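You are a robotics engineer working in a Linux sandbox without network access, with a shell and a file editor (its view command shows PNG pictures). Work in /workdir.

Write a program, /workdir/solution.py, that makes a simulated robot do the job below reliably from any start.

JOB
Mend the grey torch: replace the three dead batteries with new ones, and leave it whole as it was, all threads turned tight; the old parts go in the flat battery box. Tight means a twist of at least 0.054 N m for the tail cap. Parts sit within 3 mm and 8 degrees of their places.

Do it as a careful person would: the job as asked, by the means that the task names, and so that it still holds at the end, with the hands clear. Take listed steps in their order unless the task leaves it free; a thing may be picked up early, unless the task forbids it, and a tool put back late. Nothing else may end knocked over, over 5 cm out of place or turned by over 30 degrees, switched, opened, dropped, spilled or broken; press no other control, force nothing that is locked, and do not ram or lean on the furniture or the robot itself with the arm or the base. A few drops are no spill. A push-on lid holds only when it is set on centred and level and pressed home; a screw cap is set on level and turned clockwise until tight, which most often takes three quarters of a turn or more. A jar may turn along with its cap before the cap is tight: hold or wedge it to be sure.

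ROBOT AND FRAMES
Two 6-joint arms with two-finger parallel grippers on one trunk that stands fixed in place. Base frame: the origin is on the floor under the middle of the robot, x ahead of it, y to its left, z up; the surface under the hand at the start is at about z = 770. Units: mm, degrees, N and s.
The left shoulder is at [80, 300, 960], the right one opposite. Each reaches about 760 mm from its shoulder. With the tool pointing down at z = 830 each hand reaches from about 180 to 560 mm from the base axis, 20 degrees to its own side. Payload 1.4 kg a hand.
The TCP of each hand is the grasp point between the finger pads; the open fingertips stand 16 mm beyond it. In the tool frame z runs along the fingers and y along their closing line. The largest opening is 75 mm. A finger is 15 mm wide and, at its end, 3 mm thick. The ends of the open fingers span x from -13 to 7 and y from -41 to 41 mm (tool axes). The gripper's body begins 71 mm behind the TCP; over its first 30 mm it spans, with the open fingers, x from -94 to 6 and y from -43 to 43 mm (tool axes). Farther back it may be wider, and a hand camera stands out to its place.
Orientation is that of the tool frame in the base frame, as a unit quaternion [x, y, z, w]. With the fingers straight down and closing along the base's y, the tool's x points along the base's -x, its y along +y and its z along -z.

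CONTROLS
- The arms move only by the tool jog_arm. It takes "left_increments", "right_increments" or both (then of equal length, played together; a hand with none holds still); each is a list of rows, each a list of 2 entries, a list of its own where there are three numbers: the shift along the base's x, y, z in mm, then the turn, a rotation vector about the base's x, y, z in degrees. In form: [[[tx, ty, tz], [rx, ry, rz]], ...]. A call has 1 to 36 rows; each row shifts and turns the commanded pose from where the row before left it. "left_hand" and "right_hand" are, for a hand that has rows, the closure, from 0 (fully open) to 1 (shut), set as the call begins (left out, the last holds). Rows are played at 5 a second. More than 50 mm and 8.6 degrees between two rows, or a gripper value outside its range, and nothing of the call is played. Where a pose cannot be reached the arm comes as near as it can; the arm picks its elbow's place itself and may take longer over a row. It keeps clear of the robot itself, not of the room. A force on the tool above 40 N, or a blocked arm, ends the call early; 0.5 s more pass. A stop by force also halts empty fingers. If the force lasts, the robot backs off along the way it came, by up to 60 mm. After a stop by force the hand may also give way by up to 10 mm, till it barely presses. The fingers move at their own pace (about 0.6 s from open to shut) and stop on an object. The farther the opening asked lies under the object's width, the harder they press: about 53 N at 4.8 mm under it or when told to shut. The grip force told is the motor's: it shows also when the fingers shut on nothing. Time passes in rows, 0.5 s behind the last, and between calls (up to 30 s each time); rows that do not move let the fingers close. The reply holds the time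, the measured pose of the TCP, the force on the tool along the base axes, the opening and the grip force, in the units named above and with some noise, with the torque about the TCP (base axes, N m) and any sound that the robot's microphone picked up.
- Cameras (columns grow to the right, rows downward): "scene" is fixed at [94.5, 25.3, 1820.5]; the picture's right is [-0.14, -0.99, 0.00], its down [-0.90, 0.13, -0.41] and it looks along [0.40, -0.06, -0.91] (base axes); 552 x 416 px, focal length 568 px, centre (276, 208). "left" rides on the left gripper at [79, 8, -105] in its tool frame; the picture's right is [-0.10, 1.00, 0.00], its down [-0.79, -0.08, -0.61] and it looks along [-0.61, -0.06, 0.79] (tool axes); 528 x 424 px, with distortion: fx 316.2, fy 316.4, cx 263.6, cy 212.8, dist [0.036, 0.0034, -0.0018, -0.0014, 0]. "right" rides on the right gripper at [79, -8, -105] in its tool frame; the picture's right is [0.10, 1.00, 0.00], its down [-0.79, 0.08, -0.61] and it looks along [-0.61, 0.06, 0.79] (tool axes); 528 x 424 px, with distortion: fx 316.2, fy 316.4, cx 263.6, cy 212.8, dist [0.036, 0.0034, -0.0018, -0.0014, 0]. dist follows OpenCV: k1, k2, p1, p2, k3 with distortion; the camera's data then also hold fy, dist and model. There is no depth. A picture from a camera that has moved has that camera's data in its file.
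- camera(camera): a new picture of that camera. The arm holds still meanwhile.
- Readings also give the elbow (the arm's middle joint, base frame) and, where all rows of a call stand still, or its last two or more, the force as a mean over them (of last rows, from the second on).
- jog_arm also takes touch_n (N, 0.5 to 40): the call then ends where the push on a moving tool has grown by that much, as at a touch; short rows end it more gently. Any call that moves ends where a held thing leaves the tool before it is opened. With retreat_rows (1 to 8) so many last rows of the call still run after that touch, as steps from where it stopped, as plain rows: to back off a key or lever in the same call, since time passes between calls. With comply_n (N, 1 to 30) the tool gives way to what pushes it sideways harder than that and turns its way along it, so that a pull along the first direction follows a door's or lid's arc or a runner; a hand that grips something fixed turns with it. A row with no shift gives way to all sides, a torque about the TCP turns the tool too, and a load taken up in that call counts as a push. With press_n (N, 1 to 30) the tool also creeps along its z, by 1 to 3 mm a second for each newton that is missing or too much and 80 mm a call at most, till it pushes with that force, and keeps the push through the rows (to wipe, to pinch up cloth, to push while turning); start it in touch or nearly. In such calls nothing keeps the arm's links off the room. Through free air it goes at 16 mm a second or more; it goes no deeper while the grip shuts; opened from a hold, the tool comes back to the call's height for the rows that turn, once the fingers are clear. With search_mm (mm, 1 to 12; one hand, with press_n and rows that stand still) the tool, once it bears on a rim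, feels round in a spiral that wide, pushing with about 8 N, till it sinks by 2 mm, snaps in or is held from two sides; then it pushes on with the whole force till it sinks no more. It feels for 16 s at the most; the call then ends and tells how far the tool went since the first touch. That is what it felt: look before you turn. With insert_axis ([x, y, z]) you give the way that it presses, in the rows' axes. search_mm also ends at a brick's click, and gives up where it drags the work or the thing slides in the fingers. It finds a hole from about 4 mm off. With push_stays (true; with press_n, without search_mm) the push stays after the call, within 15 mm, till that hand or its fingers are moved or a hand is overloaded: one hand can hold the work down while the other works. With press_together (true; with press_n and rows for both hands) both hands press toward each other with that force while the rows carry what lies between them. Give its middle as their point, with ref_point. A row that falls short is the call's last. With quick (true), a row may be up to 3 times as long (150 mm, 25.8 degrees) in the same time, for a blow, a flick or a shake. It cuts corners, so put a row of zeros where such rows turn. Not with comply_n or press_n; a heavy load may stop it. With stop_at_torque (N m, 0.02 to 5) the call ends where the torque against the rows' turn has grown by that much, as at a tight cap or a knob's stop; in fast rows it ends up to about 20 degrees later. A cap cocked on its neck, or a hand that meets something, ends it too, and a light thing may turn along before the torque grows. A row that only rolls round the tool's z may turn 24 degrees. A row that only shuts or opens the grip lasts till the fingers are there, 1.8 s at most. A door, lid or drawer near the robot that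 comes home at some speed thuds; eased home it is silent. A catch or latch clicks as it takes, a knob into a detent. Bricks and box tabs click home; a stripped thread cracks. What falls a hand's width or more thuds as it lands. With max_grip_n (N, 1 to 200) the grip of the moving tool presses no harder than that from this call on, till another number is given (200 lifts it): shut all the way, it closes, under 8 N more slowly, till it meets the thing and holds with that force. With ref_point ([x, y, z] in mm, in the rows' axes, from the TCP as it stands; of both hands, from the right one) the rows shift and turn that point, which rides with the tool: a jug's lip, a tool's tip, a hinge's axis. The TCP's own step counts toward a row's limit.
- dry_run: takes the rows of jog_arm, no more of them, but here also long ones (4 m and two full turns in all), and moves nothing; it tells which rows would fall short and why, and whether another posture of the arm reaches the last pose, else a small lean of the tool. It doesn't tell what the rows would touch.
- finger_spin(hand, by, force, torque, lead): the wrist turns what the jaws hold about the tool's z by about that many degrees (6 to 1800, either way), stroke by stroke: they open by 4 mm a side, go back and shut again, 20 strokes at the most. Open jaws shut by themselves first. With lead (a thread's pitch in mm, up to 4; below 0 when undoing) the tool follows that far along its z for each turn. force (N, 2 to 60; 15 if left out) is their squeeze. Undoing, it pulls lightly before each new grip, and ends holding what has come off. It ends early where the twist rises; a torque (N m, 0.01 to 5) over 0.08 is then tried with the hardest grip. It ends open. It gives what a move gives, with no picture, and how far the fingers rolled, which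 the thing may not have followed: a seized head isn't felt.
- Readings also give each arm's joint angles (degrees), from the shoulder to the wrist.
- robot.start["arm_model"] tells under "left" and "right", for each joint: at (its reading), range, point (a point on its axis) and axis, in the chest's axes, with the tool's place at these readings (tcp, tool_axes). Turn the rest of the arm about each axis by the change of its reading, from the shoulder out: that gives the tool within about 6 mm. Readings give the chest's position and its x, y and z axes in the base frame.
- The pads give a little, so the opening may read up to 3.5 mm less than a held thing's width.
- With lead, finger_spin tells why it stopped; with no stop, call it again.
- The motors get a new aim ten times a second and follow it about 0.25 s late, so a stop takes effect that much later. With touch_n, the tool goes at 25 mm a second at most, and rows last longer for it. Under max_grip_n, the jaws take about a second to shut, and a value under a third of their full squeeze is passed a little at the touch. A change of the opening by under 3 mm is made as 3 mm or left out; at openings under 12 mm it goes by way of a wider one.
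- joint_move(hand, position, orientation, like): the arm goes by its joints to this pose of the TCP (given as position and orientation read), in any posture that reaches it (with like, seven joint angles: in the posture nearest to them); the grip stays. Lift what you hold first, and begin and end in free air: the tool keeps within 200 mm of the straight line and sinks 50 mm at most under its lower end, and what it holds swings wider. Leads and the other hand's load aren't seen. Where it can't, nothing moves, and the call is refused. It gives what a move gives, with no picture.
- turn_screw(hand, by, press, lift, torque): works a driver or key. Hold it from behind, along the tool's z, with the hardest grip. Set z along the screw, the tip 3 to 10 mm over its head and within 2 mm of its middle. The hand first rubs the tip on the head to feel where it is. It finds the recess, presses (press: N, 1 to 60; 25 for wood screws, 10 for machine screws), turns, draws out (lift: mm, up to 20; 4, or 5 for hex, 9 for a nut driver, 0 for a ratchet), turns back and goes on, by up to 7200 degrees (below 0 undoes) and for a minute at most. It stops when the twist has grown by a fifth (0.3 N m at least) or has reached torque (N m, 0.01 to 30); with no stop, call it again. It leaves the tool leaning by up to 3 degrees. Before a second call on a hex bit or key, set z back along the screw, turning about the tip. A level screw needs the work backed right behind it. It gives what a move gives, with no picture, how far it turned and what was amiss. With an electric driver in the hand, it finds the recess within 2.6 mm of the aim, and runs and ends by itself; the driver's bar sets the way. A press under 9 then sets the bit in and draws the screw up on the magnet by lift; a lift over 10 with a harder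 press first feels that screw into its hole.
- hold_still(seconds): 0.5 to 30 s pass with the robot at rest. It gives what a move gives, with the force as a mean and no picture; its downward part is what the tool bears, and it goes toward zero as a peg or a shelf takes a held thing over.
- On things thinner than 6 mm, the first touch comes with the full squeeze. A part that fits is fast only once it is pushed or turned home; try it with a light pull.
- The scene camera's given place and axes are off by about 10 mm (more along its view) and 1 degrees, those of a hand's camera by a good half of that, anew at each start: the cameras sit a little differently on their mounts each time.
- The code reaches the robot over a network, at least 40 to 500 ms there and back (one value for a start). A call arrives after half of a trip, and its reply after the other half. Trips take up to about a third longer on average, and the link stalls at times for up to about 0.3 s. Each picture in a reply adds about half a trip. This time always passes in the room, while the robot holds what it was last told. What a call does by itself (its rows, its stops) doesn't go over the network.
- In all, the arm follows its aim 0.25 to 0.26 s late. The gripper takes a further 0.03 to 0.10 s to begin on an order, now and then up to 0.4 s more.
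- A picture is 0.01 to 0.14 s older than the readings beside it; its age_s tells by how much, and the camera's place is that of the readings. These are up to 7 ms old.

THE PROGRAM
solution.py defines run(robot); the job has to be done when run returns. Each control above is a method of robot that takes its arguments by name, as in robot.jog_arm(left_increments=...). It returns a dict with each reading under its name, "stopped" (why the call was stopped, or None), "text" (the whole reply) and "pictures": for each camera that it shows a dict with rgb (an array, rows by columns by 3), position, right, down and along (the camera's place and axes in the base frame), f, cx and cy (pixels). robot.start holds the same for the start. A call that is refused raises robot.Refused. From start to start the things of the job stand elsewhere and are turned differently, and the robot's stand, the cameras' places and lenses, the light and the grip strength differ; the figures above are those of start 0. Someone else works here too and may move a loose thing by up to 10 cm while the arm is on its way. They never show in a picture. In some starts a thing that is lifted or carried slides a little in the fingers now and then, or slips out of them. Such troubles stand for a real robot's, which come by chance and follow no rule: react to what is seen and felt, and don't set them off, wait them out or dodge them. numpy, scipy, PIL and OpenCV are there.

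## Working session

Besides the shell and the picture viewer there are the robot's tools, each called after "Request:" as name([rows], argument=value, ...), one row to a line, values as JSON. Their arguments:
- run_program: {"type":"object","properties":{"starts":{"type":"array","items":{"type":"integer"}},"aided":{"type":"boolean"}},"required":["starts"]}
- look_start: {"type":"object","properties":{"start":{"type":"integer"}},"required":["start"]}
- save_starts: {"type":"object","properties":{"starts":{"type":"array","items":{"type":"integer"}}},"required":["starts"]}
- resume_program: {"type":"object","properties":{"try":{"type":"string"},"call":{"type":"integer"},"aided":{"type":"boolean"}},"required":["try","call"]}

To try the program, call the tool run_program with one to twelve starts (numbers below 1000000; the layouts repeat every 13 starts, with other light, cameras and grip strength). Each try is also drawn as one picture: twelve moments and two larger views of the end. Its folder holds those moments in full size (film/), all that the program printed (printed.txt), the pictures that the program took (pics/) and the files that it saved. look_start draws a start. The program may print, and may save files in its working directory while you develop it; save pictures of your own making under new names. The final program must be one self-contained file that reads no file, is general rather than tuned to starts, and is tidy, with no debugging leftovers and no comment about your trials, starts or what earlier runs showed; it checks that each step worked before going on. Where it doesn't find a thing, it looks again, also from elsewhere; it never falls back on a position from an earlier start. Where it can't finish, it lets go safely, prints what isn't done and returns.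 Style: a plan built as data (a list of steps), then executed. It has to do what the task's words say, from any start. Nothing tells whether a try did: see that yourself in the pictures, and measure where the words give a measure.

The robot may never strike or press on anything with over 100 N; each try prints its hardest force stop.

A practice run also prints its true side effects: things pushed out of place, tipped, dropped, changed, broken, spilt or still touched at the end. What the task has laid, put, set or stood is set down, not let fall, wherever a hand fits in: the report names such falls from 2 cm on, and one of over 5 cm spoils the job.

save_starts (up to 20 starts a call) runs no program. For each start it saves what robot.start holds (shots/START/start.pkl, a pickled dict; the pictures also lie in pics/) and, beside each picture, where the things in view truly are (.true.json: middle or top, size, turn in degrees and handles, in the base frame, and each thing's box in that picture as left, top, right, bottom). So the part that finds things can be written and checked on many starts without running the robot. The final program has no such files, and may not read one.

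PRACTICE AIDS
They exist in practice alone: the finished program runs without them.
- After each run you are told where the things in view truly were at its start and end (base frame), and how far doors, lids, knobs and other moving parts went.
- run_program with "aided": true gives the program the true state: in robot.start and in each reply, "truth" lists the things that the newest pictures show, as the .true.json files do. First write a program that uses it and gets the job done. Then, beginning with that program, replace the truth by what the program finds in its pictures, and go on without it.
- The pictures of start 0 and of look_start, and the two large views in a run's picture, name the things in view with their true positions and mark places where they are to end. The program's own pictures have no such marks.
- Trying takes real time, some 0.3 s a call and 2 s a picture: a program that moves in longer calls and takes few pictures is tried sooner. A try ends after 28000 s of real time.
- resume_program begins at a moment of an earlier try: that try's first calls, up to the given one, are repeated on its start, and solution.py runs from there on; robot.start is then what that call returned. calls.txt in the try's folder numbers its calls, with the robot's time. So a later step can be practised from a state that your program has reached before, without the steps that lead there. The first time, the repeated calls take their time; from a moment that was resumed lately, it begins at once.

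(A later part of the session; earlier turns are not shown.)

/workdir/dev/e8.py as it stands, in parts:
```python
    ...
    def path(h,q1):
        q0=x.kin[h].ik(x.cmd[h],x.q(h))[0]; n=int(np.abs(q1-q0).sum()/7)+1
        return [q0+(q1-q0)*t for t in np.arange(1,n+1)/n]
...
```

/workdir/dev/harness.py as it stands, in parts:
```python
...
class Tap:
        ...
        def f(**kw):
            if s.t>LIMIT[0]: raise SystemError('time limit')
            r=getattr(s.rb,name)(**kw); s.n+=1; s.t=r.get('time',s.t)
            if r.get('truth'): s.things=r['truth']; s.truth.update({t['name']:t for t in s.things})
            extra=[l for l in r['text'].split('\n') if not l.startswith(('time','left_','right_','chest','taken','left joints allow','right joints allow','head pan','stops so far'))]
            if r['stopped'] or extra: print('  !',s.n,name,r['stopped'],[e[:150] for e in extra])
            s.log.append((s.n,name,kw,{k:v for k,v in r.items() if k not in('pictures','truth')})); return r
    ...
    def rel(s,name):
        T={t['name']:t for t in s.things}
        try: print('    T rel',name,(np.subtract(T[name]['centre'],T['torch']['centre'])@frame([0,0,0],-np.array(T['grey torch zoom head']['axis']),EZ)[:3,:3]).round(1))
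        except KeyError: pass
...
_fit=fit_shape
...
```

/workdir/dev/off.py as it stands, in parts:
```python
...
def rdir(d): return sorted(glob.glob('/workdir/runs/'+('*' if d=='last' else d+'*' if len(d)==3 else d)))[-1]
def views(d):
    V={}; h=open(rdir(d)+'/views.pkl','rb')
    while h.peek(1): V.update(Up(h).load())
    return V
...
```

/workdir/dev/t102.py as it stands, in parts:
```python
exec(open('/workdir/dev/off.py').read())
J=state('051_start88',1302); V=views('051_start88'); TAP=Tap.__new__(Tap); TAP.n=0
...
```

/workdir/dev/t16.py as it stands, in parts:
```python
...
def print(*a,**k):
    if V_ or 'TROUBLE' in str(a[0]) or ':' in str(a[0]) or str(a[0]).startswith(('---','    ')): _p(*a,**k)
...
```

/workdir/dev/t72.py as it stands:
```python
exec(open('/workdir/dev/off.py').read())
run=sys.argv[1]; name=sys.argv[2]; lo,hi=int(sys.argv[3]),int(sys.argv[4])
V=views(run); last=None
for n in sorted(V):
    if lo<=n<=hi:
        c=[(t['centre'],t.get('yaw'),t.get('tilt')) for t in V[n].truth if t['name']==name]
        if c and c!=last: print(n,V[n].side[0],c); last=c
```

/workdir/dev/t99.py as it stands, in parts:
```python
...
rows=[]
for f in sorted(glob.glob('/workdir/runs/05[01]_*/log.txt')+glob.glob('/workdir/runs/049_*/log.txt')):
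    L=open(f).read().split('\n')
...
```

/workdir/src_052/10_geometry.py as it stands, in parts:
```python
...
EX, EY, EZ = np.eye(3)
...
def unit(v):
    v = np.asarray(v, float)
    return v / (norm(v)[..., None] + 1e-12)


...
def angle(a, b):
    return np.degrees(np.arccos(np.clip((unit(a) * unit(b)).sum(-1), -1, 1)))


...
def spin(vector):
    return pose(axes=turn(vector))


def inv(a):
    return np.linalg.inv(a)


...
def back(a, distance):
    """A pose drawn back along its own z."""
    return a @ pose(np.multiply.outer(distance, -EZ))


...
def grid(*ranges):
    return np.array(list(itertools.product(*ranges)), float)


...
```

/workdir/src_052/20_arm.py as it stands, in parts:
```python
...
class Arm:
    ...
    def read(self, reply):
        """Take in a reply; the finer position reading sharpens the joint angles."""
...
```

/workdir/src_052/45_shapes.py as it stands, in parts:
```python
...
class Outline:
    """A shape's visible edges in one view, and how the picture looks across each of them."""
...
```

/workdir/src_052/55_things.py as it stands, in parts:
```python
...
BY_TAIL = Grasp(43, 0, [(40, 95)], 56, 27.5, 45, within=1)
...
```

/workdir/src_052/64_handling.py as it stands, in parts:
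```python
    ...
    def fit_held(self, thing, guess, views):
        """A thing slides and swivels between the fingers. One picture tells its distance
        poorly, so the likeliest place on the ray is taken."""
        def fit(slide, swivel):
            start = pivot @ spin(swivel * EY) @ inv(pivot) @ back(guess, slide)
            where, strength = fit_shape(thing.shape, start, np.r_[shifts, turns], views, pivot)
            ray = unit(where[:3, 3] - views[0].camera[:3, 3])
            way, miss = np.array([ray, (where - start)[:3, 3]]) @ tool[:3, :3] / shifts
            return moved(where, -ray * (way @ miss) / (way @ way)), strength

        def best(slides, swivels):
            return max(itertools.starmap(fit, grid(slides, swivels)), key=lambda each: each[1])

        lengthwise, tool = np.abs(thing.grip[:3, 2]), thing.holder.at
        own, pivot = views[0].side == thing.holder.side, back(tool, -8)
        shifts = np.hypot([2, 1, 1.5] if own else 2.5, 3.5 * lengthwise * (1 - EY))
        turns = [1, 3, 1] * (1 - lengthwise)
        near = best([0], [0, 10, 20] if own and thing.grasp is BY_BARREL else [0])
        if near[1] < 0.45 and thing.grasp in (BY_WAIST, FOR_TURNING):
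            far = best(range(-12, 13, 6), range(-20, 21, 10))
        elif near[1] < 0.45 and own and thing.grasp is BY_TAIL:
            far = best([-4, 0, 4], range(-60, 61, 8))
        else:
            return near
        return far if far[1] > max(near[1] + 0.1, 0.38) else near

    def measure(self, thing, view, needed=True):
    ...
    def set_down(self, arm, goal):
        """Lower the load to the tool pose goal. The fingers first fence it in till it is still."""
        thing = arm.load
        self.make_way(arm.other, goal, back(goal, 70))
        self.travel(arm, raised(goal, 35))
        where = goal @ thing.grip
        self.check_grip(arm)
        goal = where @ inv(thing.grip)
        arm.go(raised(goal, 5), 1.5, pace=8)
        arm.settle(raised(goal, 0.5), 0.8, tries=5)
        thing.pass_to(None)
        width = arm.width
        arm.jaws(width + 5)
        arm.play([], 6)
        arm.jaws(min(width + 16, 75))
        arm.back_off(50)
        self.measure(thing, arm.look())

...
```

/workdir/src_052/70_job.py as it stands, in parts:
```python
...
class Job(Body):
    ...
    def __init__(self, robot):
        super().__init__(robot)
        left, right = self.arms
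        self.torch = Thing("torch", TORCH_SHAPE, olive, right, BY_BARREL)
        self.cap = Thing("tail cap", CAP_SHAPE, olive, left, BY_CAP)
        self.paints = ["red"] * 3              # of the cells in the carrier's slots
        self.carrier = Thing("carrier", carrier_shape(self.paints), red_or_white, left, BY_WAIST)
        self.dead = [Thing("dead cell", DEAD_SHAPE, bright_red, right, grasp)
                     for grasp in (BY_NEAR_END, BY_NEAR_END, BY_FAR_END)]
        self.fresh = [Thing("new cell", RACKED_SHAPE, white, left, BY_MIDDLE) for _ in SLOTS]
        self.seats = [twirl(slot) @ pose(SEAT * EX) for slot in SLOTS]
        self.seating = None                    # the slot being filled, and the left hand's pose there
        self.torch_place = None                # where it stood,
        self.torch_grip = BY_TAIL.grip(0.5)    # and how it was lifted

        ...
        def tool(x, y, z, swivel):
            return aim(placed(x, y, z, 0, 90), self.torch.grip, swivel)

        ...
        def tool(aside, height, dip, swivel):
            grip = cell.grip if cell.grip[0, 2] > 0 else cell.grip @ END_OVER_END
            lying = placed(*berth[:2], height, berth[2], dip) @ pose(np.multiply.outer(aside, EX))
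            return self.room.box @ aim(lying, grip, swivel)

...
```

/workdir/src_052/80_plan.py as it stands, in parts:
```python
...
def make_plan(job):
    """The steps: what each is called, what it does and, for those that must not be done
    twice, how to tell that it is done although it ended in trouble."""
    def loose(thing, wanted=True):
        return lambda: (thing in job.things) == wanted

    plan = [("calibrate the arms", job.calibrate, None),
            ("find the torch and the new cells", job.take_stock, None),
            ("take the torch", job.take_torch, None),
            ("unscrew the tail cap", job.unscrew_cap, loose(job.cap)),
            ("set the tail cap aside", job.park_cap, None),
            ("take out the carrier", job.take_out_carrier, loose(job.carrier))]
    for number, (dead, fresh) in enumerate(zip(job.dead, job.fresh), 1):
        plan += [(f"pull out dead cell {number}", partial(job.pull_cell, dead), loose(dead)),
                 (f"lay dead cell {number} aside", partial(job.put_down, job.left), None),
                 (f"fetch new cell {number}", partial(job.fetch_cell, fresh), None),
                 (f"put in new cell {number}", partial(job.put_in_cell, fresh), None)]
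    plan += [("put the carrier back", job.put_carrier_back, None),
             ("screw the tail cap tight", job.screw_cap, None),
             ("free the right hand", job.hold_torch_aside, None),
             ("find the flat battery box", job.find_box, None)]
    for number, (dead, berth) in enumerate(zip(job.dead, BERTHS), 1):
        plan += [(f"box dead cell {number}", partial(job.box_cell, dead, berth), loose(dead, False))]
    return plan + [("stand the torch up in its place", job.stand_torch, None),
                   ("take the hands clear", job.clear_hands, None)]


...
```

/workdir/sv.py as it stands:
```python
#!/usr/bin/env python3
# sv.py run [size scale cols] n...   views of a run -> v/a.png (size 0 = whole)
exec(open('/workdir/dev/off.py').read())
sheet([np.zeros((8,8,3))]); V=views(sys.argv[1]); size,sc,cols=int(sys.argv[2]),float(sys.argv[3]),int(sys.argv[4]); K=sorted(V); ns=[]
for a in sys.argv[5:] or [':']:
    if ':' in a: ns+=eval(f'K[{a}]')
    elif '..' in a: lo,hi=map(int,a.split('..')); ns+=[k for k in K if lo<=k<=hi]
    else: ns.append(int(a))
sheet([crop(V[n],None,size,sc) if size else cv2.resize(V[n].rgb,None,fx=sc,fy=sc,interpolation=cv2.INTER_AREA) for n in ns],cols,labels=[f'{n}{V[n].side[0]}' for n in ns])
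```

```bash
cd /workdir; cat > dev/t103.py <<'E'
exec(open('/workdir/dev/off.py').read())
import re
for run in sys.argv[1:]:
    V=views(run); L=open(rdir(run)+'/log.txt').read()
    L=L[L.index('screw the tail cap tight'):]; g=int(re.search(r'grip (\d+) torch',L)[1])
    ns=[int(n) for n in re.findall(r'measure (\d+) l torch',L) if int(n)>g][:3]
    first=None
    for n in ns:
        v=V[n]
        if not v.tag.endswith('check_grip'): continue
        T={t['name']:t for t in v.truth}
        shape,guess=v.fits[0][:2]
        if first is None: first=inv(v.tool)@guess
        guess=v.tool@first
        pivot=back(v.tool,-8); ax=None
        if 'grey torch zoom head' in T: ax=-np.array(T['grey torch zoom head']['axis'])
        elif 'torch' in T and 'tail cap' in T: ax=unit(np.subtract(T['tail cap']['centre'],T['torch']['centre']))
        lengthwise=np.abs(first[:3,2]); shifts=np.hypot([2,1,1.5],3.5*lengthwise*(1-EY)); turns=[1,3,1]*(1-lengthwise)
        R=[]
        for slide,sw in grid([0],range(-60,61,8)).tolist()+[[0,0]]:
            st=pivot@spin(sw*EY)@inv(pivot)@back(guess,slide)
            w,s=_fit(shape,st,np.r_[shifts,turns],[v],pivot)
            k=len(Outline(shape,w,v,1).points)
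            R.append((sw,s,k,angle(w[:3,2],ax) if ax is not None else -1))
        R=np.array(R); f=lambda r:'%d s%.2f n%d err%.0f'%tuple(r)
        print(run,n,'near',f(R[-1]),'| mean',f(R[R[:,1].argmax()]),'| sum',f(R[(R[:,1]*R[:,2]).argmax()]),'| sum-.15',f(R[((R[:,1]-.15)*R[:,2]).argmax()]),flush=True)
E
(python3 dev/t103.py 052_start99 051_start88 052_start98 052_start96 052_start91 050_start77 > /tmp/a.txt 2>&1 &  python3 dev/t103.py 051_start89 051_start83 051_start80 052_start90 052_start93 052_start95 > /tmp/b.txt 2>&1; wait); cat /tmp/a.txt /tmp/b.txt
```

```text
052_start99 1083 near 0 s0.42 n76 err0 | mean -36 s0.60 n56 err31 | sum -36 s0.60 n56 err31 | sum-.15 -36 s0.60 n56 err31
052_start99 1188 near 0 s0.52 n76 err1 | mean 0 s0.52 n76 err1 | sum 0 s0.52 n76 err1 | sum-.15 0 s0.52 n76 err1
052_start99 1190 near 0 s0.46 n76 err0 | mean -20 s0.55 n33 err22 | sum 0 s0.46 n76 err0 | sum-.15 0 s0.46 n76 err0
051_start88 1152 near 0 s0.65 n76 err1 | mean 0 s0.65 n76 err1 | sum 0 s0.65 n76 err1 | sum-.15 0 s0.65 n76 err1
051_start88 1303 near 0 s0.27 n84 err44 | mean 52 s0.50 n87 err5 | sum 52 s0.50 n87 err5 | sum-.15 52 s0.50 n87 err5
051_start88 1305 near 0 s0.17 n70 err43 | mean -20 s0.44 n48 err61 | sum 44 s0.38 n88 err3 | sum-.15 44 s0.38 n88 err3
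052_start98 1090 near 0 s0.44 n74 err1 | mean 0 s0.44 n74 err1 | sum 0 s0.44 n74 err1 | sum-.15 0 s0.44 n74 err1
052_start98 1209 near 0 s0.62 n75 err1 | mean 0 s0.62 n75 err1 | sum 0 s0.62 n75 err1 | sum-.15 0 s0.62 n75 err1
052_start98 1211 near 0 s0.62 n74 err0 | mean 0 s0.62 n74 err0 | sum 0 s0.62 n74 err0 | sum-.15 0 s0.62 n74 err0
052_start96 1165 near 0 s0.56 n78 err1 | mean 0 s0.56 n78 err1 | sum 0 s0.56 n78 err1 | sum-.15 0 s0.56 n78 err1
052_start96 1272 near 0 s0.43 n77 err2 | mean -28 s0.52 n53 err29 | sum 0 s0.43 n77 err2 | sum-.15 0 s0.43 n77 err2
052_start96 1274 near 0 s0.57 n77 err1 | mean -28 s0.66 n21 err28 | sum 0 s0.57 n77 err1 | sum-.15 0 s0.57 n77 err1
052_start91 1156 near 0 s0.47 n65 err0 | mean 0 s0.47 n65 err0 | sum 0 s0.47 n65 err0 | sum-.15 0 s0.47 n65 err0
052_start91 1289 near 0 s0.56 n70 err1 | mean 0 s0.56 n70 err1 | sum 0 s0.56 n70 err1 | sum-.15 0 s0.56 n70 err1
052_start91 1291 near 0 s0.60 n72 err1 | mean 0 s0.60 n72 err1 | sum 0 s0.60 n72 err1 | sum-.15 0 s0.60 n72 err1
Traceback (most recent call last):
  File "/workdir/dev/t103.py", line 4, in <module>
    V=views(run); L=open(rdir(run)+'/log.txt').read()
  File "<string>", line 15, in views
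FileNotFoundError: [Errno 2] No such file or directory: '/workdir/runs/050_start77/views.pkl'
051_start89 1184 near 0 s0.46 n75 err1 | mean 0 s0.46 n75 err1 | sum 0 s0.46 n75 err1 | sum-.15 0 s0.46 n75 err1
051_start89 1283 near 0 s0.64 n76 err1 | mean 0 s0.64 n76 err1 | sum 0 s0.64 n76 err1 | sum-.15 0 s0.64 n76 err1
051_start89 1285 near 0 s0.62 n76 err0 | mean -4 s0.62 n76 err0 | sum -4 s0.62 n76 err0 | sum-.15 -4 s0.62 n76 err0
051_start83 1153 near 0 s0.47 n76 err0 | mean 0 s0.47 n76 err0 | sum 0 s0.47 n76 err0 | sum-.15 0 s0.47 n76 err0
051_start83 1253 near 0 s0.71 n77 err0 | mean 0 s0.71 n77 err0 | sum 0 s0.71 n77 err0 | sum-.15 0 s0.71 n77 err0
051_start83 1255 near 0 s0.62 n76 err2 | mean 0 s0.62 n76 err2 | sum 0 s0.62 n76 err2 | sum-.15 0 s0.62 n76 err2
051_start80 1057 near 0 s0.50 n77 err1 | mean 0 s0.50 n77 err1 | sum 0 s0.50 n77 err1 | sum-.15 0 s0.50 n77 err1
051_start80 1157 near 0 s0.50 n77 err1 | mean -36 s0.64 n32 err30 | sum 4 s0.49 n78 err1 | sum-.15 4 s0.49 n78 err1
051_start80 1159 near 0 s0.65 n75 err2 | mean 4 s0.67 n77 err1 | sum 4 s0.67 n77 err1 | sum-.15 4 s0.67 n77 err1
052_start90 1079 near 0 s0.67 n79 err0 | mean 0 s0.67 n79 err0 | sum 0 s0.67 n79 err0 | sum-.15 0 s0.67 n79 err0
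052_start90 1188 near 0 s0.60 n75 err1 | mean -4 s0.62 n75 err1 | sum -4 s0.62 n75 err1 | sum-.15 -4 s0.62 n75 err1
052_start90 1191 near 0 s0.57 n79 err1 | mean -28 s0.63 n66 err29 | sum 0 s0.57 n79 err1 | sum-.15 0 s0.57 n79 err1
052_start93 1131 near 0 s0.63 n76 err1 | mean 0 s0.63 n76 err1 | sum 0 s0.63 n76 err1 | sum-.15 0 s0.63 n76 err1
052_start93 1234 near 0 s0.59 n78 err1 | mean -4 s0.59 n76 err2 | sum 0 s0.59 n78 err1 | sum-.15 0 s0.59 n78 err1
052_start93 1236 near 0 s0.55 n77 err1 | mean 0 s0.55 n77 err1 | sum 0 s0.55 n77 err1 | sum-.15 0 s0.55 n77 err1
052_start95 1029 near 0 s0.75 n21 err3 | mean 12 s0.86 n59 err6 | sum 12 s0.86 n59 err6 | sum-.15 12 s0.86 n59 err6
052_start95 1123 near 0 s0.62 n22 err2 | mean -4 s0.70 n22 err2 | sum 12 s0.45 n70 err5 | sum-.15 12 s0.45 n70 err5
052_start95 1125 near 0 s0.61 n31 err3 | mean -4 s0.74 n22 err2 | sum 12 s0.57 n82 err13 | sum-.15 12 s0.57 n82 err13
```

```bash
cd /workdir; python3 - <<'E'
import sys
sys.path.insert(0,'/workdir/dev'); from ed import *
sub('64','''        def best(slides, swivels):
            return max(itertools.starmap(fit, grid(slides, swivels)), key=lambda each: each[1])
''','''        def best(slides, swivels, key=lambda each: each[1]):
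            return max(itertools.starmap(fit, grid(slides, swivels)), key=key)

        def evidence(each):                    # seen end on, the torch shows few but strong edges
            return each[1] * len(Outline(thing.shape, each[0], views[0], 1).points)
''','''            far = best(range(-12, 13, 6), range(-20, 21, 10))
        elif near[1] < 0.45 and own and thing.grasp is BY_TAIL:
            far = best([-4, 0, 4], range(-60, 61, 8))
        else:
            return near
        return far if far[1] > max(near[1] + 0.1, 0.38) else near
''','''            far = best(range(-12, 13, 6), range(-20, 21, 10))
            return far if far[1] > max(near[1] + 0.1, 0.38) else near
        if near[1] < 0.45 and own and thing.grasp is BY_TAIL:
            far = best([-4, 0, 4], range(-60, 61, 8), evidence)
            return far if evidence(far) > max(1.5 * evidence(near), 26) else near
        return near
''')
E
cat dev/t102.py | head -30; sed -n '/mark.*fetch new cell 2/,/mark.*put in new cell 2/p' runs/052_start92/log.txt | grep -v "^    T\|^  feel" | cut -c1-210 | head -120
```

```text
exec(open('/workdir/dev/off.py').read())
J=state('051_start88',1302); V=views('051_start88'); TAP=Tap.__new__(Tap); TAP.n=0
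t=J.torch; ims=[]
for n in (1303,1305):
    v=V[n]; J.left.q=v.q; J.left.lash=v.lash
    t0=time.time(); w,s=J.fit_held(t,J.left.at@t.squared(),[v]); print(n,s,time.time()-t0,gap(inv(J.left.at)@w,t.grip),w[:3,3],angle(w[:3,2],EZ))
    ims.append(over(t.shape,w,v,300,1.5))
sheet(ims)
== mark 597 t=1055 fetch new cell 2 18:17 327 MB
  measure 598 r carrier [-0.8 -0.3  0.3  0.1 -0.1  0.7] 1.0 turn 0+-3 err 1
  askew [6.43]
  choose pick up the new cell [-0.52  0.05] 0.59
  measure 601 l new cell [ 2.8  0.1 -0.9  0.   0.8 -0.1] 1.46
  measure 605 l new cell [ 1.2 -0.2 -0.5  0.   0.5 -0. ] 1.48
  measure 607 l new cell [-0.7  0.  -0.4  0.   0.4 -0.2] 1.41
  grip 610 new cell 8.9
  measure 612 l new cell [ 2.  -0.1  0.1 -0.  -0.5 -0.2] 1.28
  choose put in a cell [ 332.54  -51.92  899.21 -150.55   -3.05  -76.87  151.12    0.42] 3.34
  measure 616 r carrier [ 0.4 -0.7 -0.5 -2.2 -1.2 -0.1] 1.0 turn 2+-5 err -2
  ! 617 jog_arm stopped in row 21 (left hand): the held thing left the tool; the commanded pose is now the measured one ['heard: thud', 'stopped in row 21 (left hand): the held thing left the tool; the commande
put in new cell 2: stopped in row 21 (left hand): the held thing left the tool; the commanded pose is now the measured one
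  TROUBLE 617 ['carry_out', 'put_in_cell', 'seat_cell', 'close_in', 'travel', 'follow', 'play']
  choose look [ -0.21  -0.34  44.66 310.  ] 0.29
  choose look [  0.33  -0.24  75.43 310.  ] 0.22
  choose make way [440.46 -32.12 885.34  -2.84] 2.39
  choose look [  0.26   0.3   13.87 310.  ] 0.21
  choose make way [459.07 -45.89 887.06  -4.32] 2.0
  spot new cell [0.73, 0.73, 0.47, 0.47] [(array([386.,  57., 772.]), 1.34), (array([386.,  56., 772.]), 1.52), (array([385.,  68., 772.]), 0.72), (array([385.,  67., 772.]), 0.73)]
  measure 632 r carrier [-0.3  0.6  0.4  4.6  1.9  0.2] 1.0 turn -5+-5 err 3
  askew [3.93]
  choose pick up the new cell [-1.3   0.85] 101.92
    cost [0.31] [-1.3  0.9]
      [('left', array([ 40.,  44.,  88.,  49.,  89., -45.]), np.float64(42.0))] room [-4.2]
      [('left', array([ 40.,  40.,  83.,  59.,  89., -45.]), np.float64(32.0))] room [47.9]
      [('left', array([ 40.,  41.,  85.,  56.,  89., -45.]), np.float64(35.0))] room [33.]
  choose pick up the new cell [0.02 0.98] 101.75
    cost [0.13] [0. 1.]
      [('left', array([ 43.,  51.,  78.,  57.,  95., -41.]), np.float64(34.0))] room [-4.4]
      [('left', array([ 44.,  47.,  71.,  67.,  95., -41.]), np.float64(23.0))] room [48.]
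      [('left', array([ 43.,  47.,  75.,  64.,  95., -41.]), np.float64(27.0))] room [32.8]
  choose pick up the new cell [1.52 0.49] 102.4
    cost [0.26] [1.5 0.5]
      [('right', array([ 53.,  65.,  49.,  67.,  92., -42.]), np.float64(24.0))] room [-9.3]
      [('right', array([ 53.,  63.,  40.,  78.,  92., -41.]), np.float64(13.0))] room [43.9]
      [('right', array([ 53.,  63.,  43.,  74.,  92., -42.]), np.float64(17.0))] room [29.1]
put in new cell 2: there is no room or reach to pick up the new cell
  TROUBLE 632 ['carry_out', 'put_in_cell', 'seat_cell', 'hold', 'pick', 'choose_grip', 'choose']
  measure 638 r carrier [ 0.1 -0.2 -0.1  0.   0.   0. ] 1.0 turn 0+-4 err 2
  askew [3.93]
  choose pick up the new cell [-1.3   0.55] 101.66
    cost [0.31] [-1.3  0.6]
      [('left', array([ 40.,  44.,  88.,  49.,  89., -45.]), np.float64(42.0))] room [-4.2]
      [('left', array([ 40.,  40.,  83.,  59.,  89., -45.]), np.float64(32.0))] room [47.9]
      [('left', array([ 40.,  41.,  85.,  56.,  89., -45.]), np.float64(35.0))] room [33.]
  choose pick up the new cell [0.11 0.98] 101.59
    cost [0.14] [0.1 1. ]
      [('left', array([ 44.,  52.,  77.,  58.,  96., -41.]), np.float64(33.0))] room [-5.8]
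      [('left', array([ 44.,  48.,  70.,  69.,  96., -40.]), np.float64(22.0))] room [48.]
      [('left', array([ 44.,  48.,  74.,  65.,  96., -41.]), np.float64(26.0))] room [32.6]
  choose pick up the new cell [1.79 0.5 ] 102.14
    cost [0.28] [1.8 0.5]
      [('right', array([ 53.,  64.,  51.,  65.,  92., -42.]), np.float64(26.0))] room [-9.2]
      [('right', array([ 53.,  62.,  42.,  76.,  92., -42.]), np.float64(15.0))] room [43.9]
      [('right', array([ 53.,  62.,  45.,  73.,  92., -42.]), np.float64(18.0))] room [29.2]
put in new cell 2: there is no room or reach to pick up the new cell
  TROUBLE 638 ['carry_out', 'put_in_cell', 'seat_cell', 'hold', 'pick', 'choose_grip', 'choose']
  choose set down the carrier [320.98 187.63  -2.55   0.04  10.79   0.05] 0.71
  ! 645 jog_arm None ['right hand out of reach, approached as far as the arm can: row 2 (row 2: the arm would meet the other arm; short by 15.0 mm and 0.0 degrees)']
  measure 647 r carrier [-0.  -1.3 -2.1  0.   0.   0. ] 1.0 turn 0+-3 err -5
  ! 648 jog_arm None ['right hand out of reach, approached as far as the arm can: row 1 (row 1: the arm would meet the other arm; short by 14.0 mm and 1.0 degrees)']
put in new cell 2: the right hand fell short
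  TROUBLE 649 ['carry_out', 'empty_hands', 'put_down', 'set_down', 'go', 'follow']
  measure 654 r carrier [ 0.   0.   0.  -2.5  0.   0. ] 1.0 turn -2+-3 err 0
  askew [1.43]
  choose pick up the new cell [-3.23  0.78] 2.55
  choose make way [ 480.   -170.33  850.    -60.  ] 3.76
  measure 658 l new cell [ 1.   0.4 -1.1  0.6  0.1  0.8] 1.68
  measure 661 l new cell [-0.5 -1.9 -0.2  0.4  0.  -0.2] 1.72
  measure 671 l new cell [ 0.2  0.5 -0.7  0.5  0.1 -0.1] 1.65
  unsettled 681 [ 2.31 -2.15 -4.31  0.08 -0.96 -0.34]
  grip 0.0
put in new cell 2: the left hand got no proper hold of the new cell
  TROUBLE 684 ['carry_out', 'put_in_cell', 'seat_cell', 'hold', 'pick', 'grip']
  measure 689 r carrier [ 0.4  0.2  0.6 -0.   0.  -0. ] 1.0 turn 0+-2 err 0
  askew [1.43]
  choose pick up the new cell [3.33 0.6 ] 2.2
  measure 692 l new cell [-3.4 -0.6  0.   0.   0.   0.2] 0.14
put in new cell 2: the new cell is not where it should be
  TROUBLE 692 ['carry_out', 'put_in_cell', 'seat_cell', 'hold', 'pick', 'close_in', 'measure']
  choose look [ -0.21  -0.34  56.18 310.  ] 0.19
  choose look [  0.33  -0.24  64.61 310.  ] 0.22
  choose look [  0.27   0.3   29.46 310.7 ] 0.2
  spot new cell [0.79, 0.79, 0.43, 0.43] [(array([351.,  51., 773.]), 1.32), (array([351.,  51., 773.]), 1.49), (array([350.,  62., 773.]), 0.74), (array([350.,  62., 773.]), 0.75)]
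  choose set down the carrier [321.47 181.57  -6.04   0.29  11.63   0.48] 0.54
  measure 706 r carrier [-0.  -0.1 -0.2 -0.  -0.   0. ] 1.0 turn 0+-3 err 0
  measure 719 r carrier [  1.1  13.6   1.9 -90.    1.7  -3.4] 0.51 turn -90+-18 err 0
  choose pick up the carrier [-0.37  0.95] 0.51
  measure 723 l carrier [-2.2  6.3 -3.6 -5.   1.   1.3] 0.41 turn -5+-5 err 5
  measure 727 l carrier [ 0.9 -0.5 -1.3  5.   0.1  0.6] 0.5 turn 5+-4 err 0
  measure 731 l carrier [-0.1  0.6 -1.   0.   1.1 -1.1] 0.56 turn 0+-4 err -2
  grip 734 carrier 21.1
  choose hand over the carrier [440.   -14.1  954.26  13.18  38.43 -92.64  75.16   0.34] 4.32
  measure 739 l carrier [-0.6 -0.   0.3  5.4  1.9  4.9] 0.85 turn 8+-4 err -5
  measure 742 r carrier [-2.   0.5 -1.1 -2.3 -1.3 -4.8] 0.8 turn -5+-3 err -6
  measure 745 r carrier [-0.5  0.4 -0.2 -1.9 -0.5 -1.5] 0.74 turn -2+-4 err -2
  measure 747 r carrier [ 0.4 -0.1 -0.2 -2.6 -0.6 -0.7] 0.53 turn -2+-3 err 2
  grip 753 carrier 52.8
  measure 757 r carrier [-0.3  0.6  0.3  1.9  0.4  1.6] 1.0 turn 2+-3 err 1
  askew [2.78]
  choose pick up the new cell [2.96 0.53] 3.22
  choose make way [ 480.   -100.38  873.14   -9.44] 2.56
  measure 761 l new cell [ 0.3  0.2 -1.3  1.   0.1  0.6] 1.72
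  measure 764 l new cell [ 0.6 -1.9 -0.1  0.4  0.   0.2] 1.8
  measure 774 l new cell [ 0.1  1.7 -1.2  0.5  0.1 -0. ] 1.7
  unsettled 784 [ 0.97 -0.61 -6.19 -0.31  0.33 -0.  ]
put in new cell 2: the left hand does not get to the new cell
  TROUBLE 784 ['carry_out', 'put_in_cell', 'seat_cell', 'hold', 'pick']
  measure 791 r carrier [-0.2  0.4  0.2  2.   0.1  1.5] 1.0 turn 2+-3 err 2
  askew [5.28]
  choose pick up the new cell [-3.51  0.78] 3.08
  choose make way [ 480.   -105.43  874.69   -0.49] 2.05
  measure 795 l new cell [ 0.7 -0.4  0.   0.   0.  -0.2] 1.77
  measure 802 l new cell [ 0.5 -0.3  0.1  0.1  0.   0.1] 1.78
  measure 812 l new cell [ 2.  -1.3  0.8 -0.3 -0.  -0.2] 1.62
  grip 818 new cell 8.9
  measure 820 l new cell [-0.4  1.8 -0.1 -0.  -0.   0. ] 1.74
  choose put in a cell [329.61 -13.87 866.79  25.24  -2.68  72.01  61.05   0.51] 1.59
  choose make way [366.8   83.84 850.    54.77] 1.17
```

```bash
cd /workdir; python3 dev/t72.py 052_start92 "new white battery" 590 830 | cut -c1-170 | head -70
```

```text
597 l [([409.0, 298.0, 798.0], 146.0, 90), ([452.0, 387.0, 775.0], -180.0, 67), ([475.0, -60.0, 868.0], 13.0, 169)]
612 l [([409.0, 298.0, 798.0], 146.0, 90), ([453.0, 388.0, 816.0], 180.0, 68), ([475.0, -60.0, 868.0], 13.0, 169)]
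616 r [([409.0, 298.0, 798.0], 146.0, 90), ([454.0, 388.0, 817.0], 180.0, 68), ([336.0, -50.0, 895.0], 29.0, 164)]
625 l [([409.0, 298.0, 798.0], 146.0, 90), ([391.0, 57.0, 775.0], -84.0, 111), ([336.0, -49.0, 895.0], 29.0, 164)]
628 l [([409.0, 298.0, 798.0], 146.0, 90), ([391.0, 57.0, 775.0], -84.0, 111), ([443.0, -23.0, 877.0], 27.0, 165)]
631 l [([409.0, 298.0, 798.0], 146.0, 90), ([391.0, 57.0, 775.0], -84.0, 111), ([460.0, -41.0, 874.0], 23.0, 164)]
638 r [([409.0, 298.0, 798.0], 146.0, 90), ([391.0, 57.0, 775.0], -84.0, 111), ([459.0, -41.0, 908.0], 23.0, 164)]
647 r [([409.0, 298.0, 798.0], 146.0, 90), ([391.0, 57.0, 775.0], -84.0, 111), ([326.0, 186.0, 820.0], 180.0, 112)]
658 l [([409.0, 298.0, 798.0], 146.0, 90), ([391.0, 57.0, 775.0], -84.0, 111), ([489.0, -166.0, 842.0], 119.0, 112)]
661 l [([409.0, 298.0, 798.0], 146.0, 90), ([391.0, 57.0, 775.0], -84.0, 111), ([489.0, -166.0, 841.0], 119.0, 112)]
671 l [([409.0, 298.0, 798.0], 146.0, 90), ([391.0, 57.0, 775.0], -84.0, 113), ([489.0, -167.0, 840.0], 119.0, 112)]
689 r [([409.0, 298.0, 798.0], 146.0, 90), ([357.0, 52.0, 775.0], -83.0, 151), ([488.0, -167.0, 839.0], 119.0, 112)]
706 r [([409.0, 298.0, 798.0], 146.0, 90), ([357.0, 52.0, 775.0], -83.0, 151), ([317.0, 189.0, 813.0], -179.0, 111)]
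719 r [([409.0, 298.0, 798.0], 146.0, 90), ([357.0, 52.0, 775.0], -83.0, 151), ([323.0, 202.0, 775.0], 180.0, 158)]
739 l [([409.0, 298.0, 798.0], 146.0, 90), ([357.0, 52.0, 775.0], -83.0, 151), ([438.0, -17.0, 960.0], -166.0, 72)]
757 r [([409.0, 298.0, 798.0], 146.0, 90), ([357.0, 52.0, 775.0], -83.0, 151), ([437.0, -18.0, 960.0], -167.0, 73)]
761 l [([409.0, 298.0, 798.0], 146.0, 90), ([357.0, 52.0, 775.0], -83.0, 151), ([482.0, -99.0, 875.0], -176.0, 73)]
764 l [([409.0, 298.0, 798.0], 146.0, 90), ([357.0, 52.0, 775.0], -83.0, 151), ([481.0, -99.0, 874.0], -176.0, 73)]
791 r [([409.0, 298.0, 798.0], 146.0, 90), ([359.0, 52.0, 775.0], -83.0, 172), ([480.0, -99.0, 909.0], -176.0, 72)]
795 l [([409.0, 298.0, 798.0], 146.0, 90), ([359.0, 52.0, 775.0], -83.0, 172), ([481.0, -103.0, 877.0], -176.0, 72)]
802 l [([409.0, 298.0, 798.0], 146.0, 90), ([359.0, 52.0, 775.0], -83.0, 172), ([482.0, -103.0, 877.0], -176.0, 72)]
812 l [([409.0, 298.0, 798.0], 146.0, 90), ([361.0, 52.0, 775.0], -83.0, 167), ([482.0, -104.0, 877.0], -177.0, 72)]
820 l [([409.0, 298.0, 798.0], 146.0, 90), ([359.0, 53.0, 814.0], -83.0, 161), ([483.0, -104.0, 877.0], -177.0, 72)]
825 r [([409.0, 298.0, 798.0], 146.0, 90), ([375.0, 84.0, 840.0], -28.0, 160), ([335.0, -20.0, 869.0], -155.0, 66)]
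827 l [([409.0, 298.0, 798.0], 146.0, 90), ([307.0, 23.0, 909.0], -141.0, 148), ([334.0, -20.0, 869.0], -155.0, 66)]
829 l [([409.0, 298.0, 798.0], 146.0, 90), ([324.0, 6.0, 885.0], -141.0, 146), ([334.0, -20.0, 869.0], -155.0, 66)]
```

```bash
cd /workdir; ./sv.py 052_start92 0 0.8 4 625 628 631 658 671 692 761 774
```

```text
(no output)
```

View /workdir/v/a.png

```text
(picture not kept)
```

```bash
cd /workdir; python3 dev/t80.py 052_start92 670 684 left | cut -c1-200; cat src/50_room.py
```

```text
== 052_start92
670 1176.6 w 24.4 0.2 [384.8, 58.5, 795.3] [3.0, -2.9, 8.4] [-0.3, 0.4, 1.1] [('l', 2)]  
672 1178.1 w 24.4 0.0 [384.4, 58.4, 794.6] [-3.8, 2.4, 11.4] [0.7, -0.9, 1.1] [('l', 2)]  
673 1179.2 w 24.4 0.7 [384.4, 58.3, 794.5] [-3.3, 2.5, 11.7] [0.1, -0.2, 1.4] [('l', 2)]  
674 1180.3 w 24.4 0.9 [384.4, 58.3, 794.3] [-4.6, 3.6, 11.3] [-0.1, 0.4, 0.8] [('l', 2)]  
675 1181.4 w 24.4 0.3 [384.4, 58.2, 794.4] [-4.3, 3.8, 11.4] [-0.2, 0.8, 0.1] [('l', 2)]  
676 1182.5 w 24.4 0.2 [384.5, 58.1, 794.4] [-4.8, 4.3, 10.4] [0.3, 1.0, 1.0] [('l', 2)]  
677 1183.7 w 24.4 0.4 [384.5, 58.1, 794.4] [-5.5, 3.6, 11.2] [-0.6, -0.2, 1.4] [('l', 2)]  
678 1184.8 w 24.4 0.6 [384.6, 58.0, 794.4] [-4.5, 2.4, 10.7] [-0.5, 0.6, 1.2] [('l', 2)]  
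679 1185.9 w 24.4 0.7 [384.7, 58.0, 794.4] [-3.8, 3.5, 12.0] [-0.4, -0.6, 1.1] [('l', 2)]  
680 1187.0 w 24.4 0.1 [384.7, 58.0, 794.4] [-4.8, 3.2, 11.7] [-0.4, 1.1, 1.8] [('l', 2)]  
681 1188.1 w 24.4 0.2 [384.8, 57.9, 794.4] [-4.9, 3.6, 10.6] [-0.2, -0.4, 0.8] [('l', 2)]  
682 1189.8 w 0.0 42.6 [393.6, 54.9, 786.0] [-0.6, 0.1, 8.1] [-0.5, -0.5, 1.0] [('l', 2)] 50 
683 1191.1 w 23.8 0.0 [384.2, 55.5, 786.5] [-3.3, 1.2, 8.7] [0.2, -0.5, -0.5] [('l', 2)] 200 
684 1193.4 w 24.1 0.0 [386.6, 55.2, 817.9] [-0.3, -0.2, -2.4] [0.0, 0.0, 1.6] [('l', 8)]  
# ---------------------------------------------------------------- the room

MAP_STEP = 4.0
MAP = grid(np.arange(140, 800, MAP_STEP), np.arange(-560, 560, MAP_STEP), [0]).reshape(165, -1, 3)
STAND = np.array([150.0, 68, 22])
BOX = np.array([92.5, 72.5, 42])
HEAP = [frame(height * EZ, heading(yaw), EZ)                 # flat cells that lie in it already
        for height, yaw in ((-33.5, -30), (-23, -27), (-12.5, -50))]
BOX_SHAPE = Tub(BOX, [(where, Shape((0, 0, 5.2, -21.7, 21.7, None))) for where in HEAP])
CLUTTER_HEIGHT = 44
CARD = np.array([435.0, 100, 320])                          # with the prop behind it
CARD_LEAN = 27


def colour_map(views, height):
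    """Lightness, redness and yellowness over the map, for what lies at a height."""
    seen = [view.values(view.colour(), MAP + height * EZ) for view in views]
    return np.moveaxis(consensus(seen), -1, 0)


def opened(mask, size):
    return cv2.morphologyEx(mask.astype(np.uint8), cv2.MORPH_OPEN, np.ones((size, size))) > 0


def wooden(light, red, yellow):
    return (light > 0.3) & (red > 0) & (red + yellow > 0.17) & (yellow < 0.6)


def reddish(light, red, yellow):
    return (red > 0.2) & (yellow < 0.25)


def bright_red(light, red, yellow):
    return red > 0.45


def white(light, red, yellow):
    return (light > 0.5) & (np.abs(red) < 0.2) & (yellow < 0.08)


def red_or_white(*colour):
    return bright_red(*colour) | white(*colour)


def olive(light, red, yellow):
    return (np.abs(cv2.GaussianBlur(red, (0, 0), 2) + 0.11) < 0.07) & (light < 1)


def power_symbol(light, red, yellow):
    """A small light mark with nothing as light all around it."""
    spots = []
    for radius in 6, 9, 13:
        ring = cv2.circle(np.zeros((2 * radius + 1,) * 2, np.uint8), (radius, radius), radius, 1)
        blurred = cv2.GaussianBlur(light, (0, 0), radius / 4)
        spots.append(blurred - cv2.dilate(blurred, ring))
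    return np.clip(cv2.dilate(np.max(spots, 0) * (np.abs(red) < 0.25), np.ones((13, 13))) * 3, 0, 1)


def sightings(views, likeness, size, height, allowed=True, count=1):
    """The places at a height where an oblong patch of a certain look stands out most, as
    poses with x along the patch, each with how well it matches (about 0 to 1)."""
    images = [np.float32(likeness(*cv2.split(view.colour()))) for view in views]
    seen = [view.values(image, MAP + height * EZ) for view, image in zip(views, images)]
    seen = np.nansum(seen, 0) / np.maximum(np.isfinite(seen).sum(0), min(len(views), 2.5))
    half = int(size[0] * 0.6 / MAP_STEP) + 4
    offsets = grid(*[np.arange(-half, half + 1) * MAP_STEP] * 2, [0]).reshape(2 * half + 1, -1, 3)
    yaws, matches = np.arange(0, 180, 180 if size[0] == size[1] else 4), []
    for yaw in yaws:
        out = (np.abs(offsets @ turn(yaw * EZ))[..., :2] - np.divide(size[:2], 2)).max(-1)
        rim, around = (out < 0) & (out > -14), (out > 1) & (out < 13)
        matches.append(cv2.filter2D(seen, -1, rim / rim.sum() - around / around.sum()))
    match, yaws, found = np.max(matches, 0) * allowed, yaws[np.argmax(matches, 0)], []
    for _ in range(count):
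        best = np.unravel_index(match.argmax(), match.shape)
        found.append((pose(MAP[best] + height * EZ, turn(yaws[best] * EZ)), match[best]))
        match[norm(MAP - MAP[best]) < 20] = 0
    return found


def box_distance(where, size, points):
    out = np.abs(carry(inv(where), points)) - np.divide(size, 2)
    return norm(np.maximum(out, 0)) + np.minimum(out.max(-1), 0)


def room_in_box(balls):
    """How far balls in the box's frame, lowered from above, keep from its heap and its walls."""
    heap = carry(np.array(HEAP), grid([0], [0], np.linspace(-19, 19, 9))).reshape(-1, 3)
    to_heap = norm(np.maximum(balls[..., None, :3] - heap, [-np.inf, -np.inf, 0])).min(-1) - 5.2
    to_walls = np.maximum(BOX_SHAPE.inset(balls[..., :3]), balls[..., 2])
    return (to_heap - balls[..., 3]).min(-1), (to_walls - balls[..., 3]).min(-1)


class Room:
    """The table, and what stands on it besides the torch's parts and the cells."""

    def __init__(self, views):
        self.top = TABLE_Z - 2.5
        light, red, yellow = colour_map(views, self.top)
        bare = (light < 0.55) & (np.abs(red) < 0.17) & (np.abs(yellow) < 0.2)
        rows = opened(bare[:, 125:190].mean(1, keepdims=True) > 0.55, 13)
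        self.edge = MAP[rows.argmax(), 0, 0]
        self.find_card((light > 0.85) & (np.abs(red) < 0.17) & (yellow < 0.08))
        self.stand = self.box = None
        self.find_stand(views)
        self.find_box(views)
        clutter = opened(~bare, 3) & (MAP[..., 0] > self.edge + 10)
        if self.stand is not None:
            clutter &= box_distance(self.stand, STAND, MAP + self.stand[2, 3] * EZ) > np.where(red > -0.17, 55, 0)
        self.clutter = MAP_STEP * cv2.distanceTransform(np.uint8(~clutter), cv2.DIST_L2, 5)

    def find_card(self, paper):
        paper = opened(paper & (MAP[..., 0] > self.edge + 150), 3)
        foot = MAP[paper.argmax(0), np.arange(paper.shape[1])][paper.any(0)]

        def on_line(choice):
            point, yaw = choice
            return np.abs((foot - point) @ heading(yaw)) < 6

        line = max(itertools.product(foot[::4], range(-30, 31)), key=lambda c: on_line(c).sum())
        foot = foot[on_line(line)]
        foot = max((foot[np.abs(foot[:, 1] - y - 212) <= 212] for y in foot[:, 1]), key=len)
        corner = frame(foot[0] + self.top * EZ, EZ, foot[0] - foot[-1]) @ spin(-CARD_LEAN * EX)
        self.card = corner @ pose(CARD * [-0.49, 0.45, 0.47])

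    def find_stand(self, views):
        [(where, match)] = sightings(views, wooden, STAND, self.top + STAND[2])
        print("stand", where[:3, 3], match)  #D
        self.stand = where if match > 0.5 else self.stand
        return match > 0.5

    def find_box(self, views):
        """The walls that face the cameras make the box seem nearer, until its edges are fitted."""
        [(where, match)] = sightings(views, reddish, BOX, self.top + BOX[2])
        views = [view for view in views if np.isfinite(view.values(view.tone, where[None, :3, 3])).all()]
        if match < 0.4 or not views:
            return False
        views = views[::len(views) // 8 + 1]
        away = np.mean([unit(where[:3, 3] - view.camera[:3, 3]) for view in views], 0) * (1 - EZ)
        guess = frame(where[:3, 3] + 20 * away, EZ, where[:3, 0] * np.sign(where[0, 1]))
        self.box, strength = fit_shape(BOX_SHAPE, guess, [7, 7, 1, 0, 0, 5], views)
        print("box", where[:3, 3], match, self.box[:3, 3], strength)  #D
        return True

    def distance(self, points):
        """How far points are from everything but the table top."""
        beside = sample(self.clutter, ((points - MAP[0, 0]) / MAP_STEP)[..., 1::-1])
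        above = points[..., 2] - self.top - CLUTTER_HEIGHT
        gaps = [np.where(beside > 0, np.hypot(beside, np.maximum(above, 0)), above),
                box_distance(self.card, CARD, points),
                box_distance(pose([0, 0, 850]), [296, 900, 156], points)]
        gaps += [box_distance(back(where, size[2] / 2), size, points)
                 for where, size in ((self.stand, STAND), (self.box, BOX)) if where is not None]
        return np.min(gaps, 0)

    def before_card(self, points):
        spots = points * [1, 1, 0] + self.top * EZ
        across, behind, _ = np.moveaxis(carry(inv(self.card), spots), -1, 0)
        return (np.abs(across) > CARD[0] / 2) | (behind < -CARD[1] / 2)

    def leeway(self, points):
        """How much bare table there is around the spots under some points."""
        spots = points * [1, 1, 0] + (self.top + 5) * EZ
        return np.minimum(self.distance(spots), spots[..., 0] - self.edge)

    def peril(self, points):
        """A cost for holding something high up, or not over bare table."""
        return (np.maximum(60 - self.leeway(points), 0) / 50 + (points[..., 2] - self.top) / 100
                + np.maximum(self.edge + 90 - points[..., 0], 0) / 50)
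```

```bash
cd /workdir; python3 dev/t72.py 052_start91 "dead battery" 380 1200 | awk '{k=$0; sub(/^[0-9]+ [lr] /,"",k); if (k!=p) print; p=k}' | cut -c1-150 | awk 'NR%3==0' | tail -32; ./sv.py 052_start91 0 0.8 4 1167 1172 1175 1177 1185 1188 1190 1198
```

```text
387 l [([430.0, 29.0, 775.0], -180.0, 0), ([427.0, -6.0, 905.0], -1.0, 80), ([432.0, 2.0, 897.0], 179.0, 97)]
407 r [([430.0, 29.0, 775.0], -180.0, 0), ([425.0, -4.0, 906.0], -1.0, 80), ([430.0, 3.0, 898.0], 179.0, 97)]
420 r [([430.0, 29.0, 775.0], -180.0, 0), ([424.0, -2.0, 905.0], -1.0, 80), ([428.0, 6.0, 898.0], 179.0, 97)]
428 r [([430.0, 29.0, 775.0], -180.0, 0), ([425.0, -3.0, 905.0], -1.0, 80), ([430.0, 5.0, 897.0], 179.0, 97)]
448 r [([430.0, 29.0, 775.0], -180.0, 0), ([422.0, 48.0, 864.0], 9.0, 65), ([426.0, 54.0, 854.0], -171.0, 112)]
473 r [([430.0, 29.0, 775.0], -180.0, 0), ([401.0, -57.0, 864.0], 2.0, 37), ([401.0, -55.0, 853.0], -178.0, 129)]
483 r [([430.0, 29.0, 775.0], -180.0, 0), ([402.0, -57.0, 864.0], 1.0, 37), ([402.0, -55.0, 853.0], -179.0, 125)]
500 l [([430.0, 29.0, 775.0], -180.0, 0), ([423.0, 60.0, 873.0], -179.0, 90), ([420.0, 70.0, 878.0], 1.0, 99)]
511 r [([430.0, 29.0, 775.0], -180.0, 0), ([424.0, 59.0, 872.0], -180.0, 90), ([422.0, 71.0, 877.0], 1.0, 99)]
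533 l [([430.0, 29.0, 775.0], -180.0, 0), ([486.0, -38.0, 863.0], 173.0, 87), ([417.0, 93.0, 775.0], -1.0, 67)]
552 l [([437.0, 72.0, 775.0], -180.0, 86), ([473.0, -158.0, 898.0], 166.0, 87), ([417.0, 93.0, 775.0], -1.0, 67)]
573 l [([473.0, -158.0, 900.0], 166.0, 87)]
603 r [([437.0, 72.0, 775.0], -180.0, 86), ([416.0, 140.0, 905.0], 128.0, 94), ([417.0, 93.0, 775.0], -1.0, 67)]
617 r [([437.0, 72.0, 775.0], -180.0, 86), ([413.0, 142.0, 899.0], 132.0, 92), ([417.0, 93.0, 775.0], -1.0, 67)]
626 r [([437.0, 72.0, 775.0], -180.0, 86), ([415.0, 140.0, 882.0], 141.0, 89), ([417.0, 93.0, 775.0], -1.0, 67)]
639 r [([437.0, 72.0, 775.0], -180.0, 86), ([414.0, 140.0, 883.0], 140.0, 89), ([417.0, 93.0, 775.0], -1.0, 67)]
650 l [([437.0, 72.0, 775.0], -180.0, 86), ([422.0, 99.0, 866.0], -165.0, 65), ([417.0, 93.0, 775.0], -1.0, 67)]
671 l [([437.0, 72.0, 775.0], -180.0, 86), ([393.0, -84.0, 849.0], 0.0, 148), ([417.0, 93.0, 775.0], -1.0, 67)]
691 r [([437.0, 72.0, 775.0], -180.0, 86), ([392.0, -83.0, 851.0], 8.0, 147), ([417.0, 93.0, 775.0], -1.0, 67)]
713 r [([437.0, 72.0, 775.0], -180.0, 86), ([434.0, 17.0, 853.0], -150.0, 52), ([417.0, 93.0, 775.0], -1.0, 67)]
726 l [([437.0, 72.0, 775.0], -180.0, 86), ([419.0, -103.0, 929.0], -148.0, 63), ([417.0, 93.0, 775.0], -1.0, 67)]
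749 r [([415.0, -47.0, 856.0], -145.0, 52)]
772 l [([437.0, 72.0, 775.0], -180.0, 86), ([407.0, -10.0, 856.0], -142.0, 45), ([417.0, 93.0, 775.0], -1.0, 67)]
793 l [([437.0, 72.0, 775.0], -180.0, 86), ([417.0, -29.0, 811.0], 180.0, 4), ([417.0, 93.0, 775.0], -1.0, 67)]
830 r [([420.0, -28.0, 775.0], -180.0, 12)]
907 r [([437.0, 72.0, 775.0], -180.0, 86), ([420.0, -28.0, 775.0], -180.0, 12), ([417.0, 93.0, 775.0], -1.0, 67)]
951 l [([420.0, -28.0, 775.0], -180.0, 12), ([417.0, 93.0, 775.0], -1.0, 67)]
1144 l [([437.0, 72.0, 775.0], -180.0, 86), ([420.0, -28.0, 775.0], -180.0, 12)]
1198 r [([436.0, 70.0, 812.0], -180.0, 86), ([420.0, -28.0, 775.0], -180.0, 12), ([417.0, 95.0, 775.0], 0.0, 90)]Traceback (most recent call last):
  File "/workdir/./sv.py", line 9, in <module>
    sheet([crop(V[n],None,size,sc) if size else cv2.resize(V[n].rgb,None,fx=sc,fy=sc,interpolation=cv2.INTER_AREA) for n in ns],cols,labels=[f'{n}{V[n].side[0]}' for n in ns])
                                                           ~^^^
KeyError: 1172
```

View /workdir/v/a.png

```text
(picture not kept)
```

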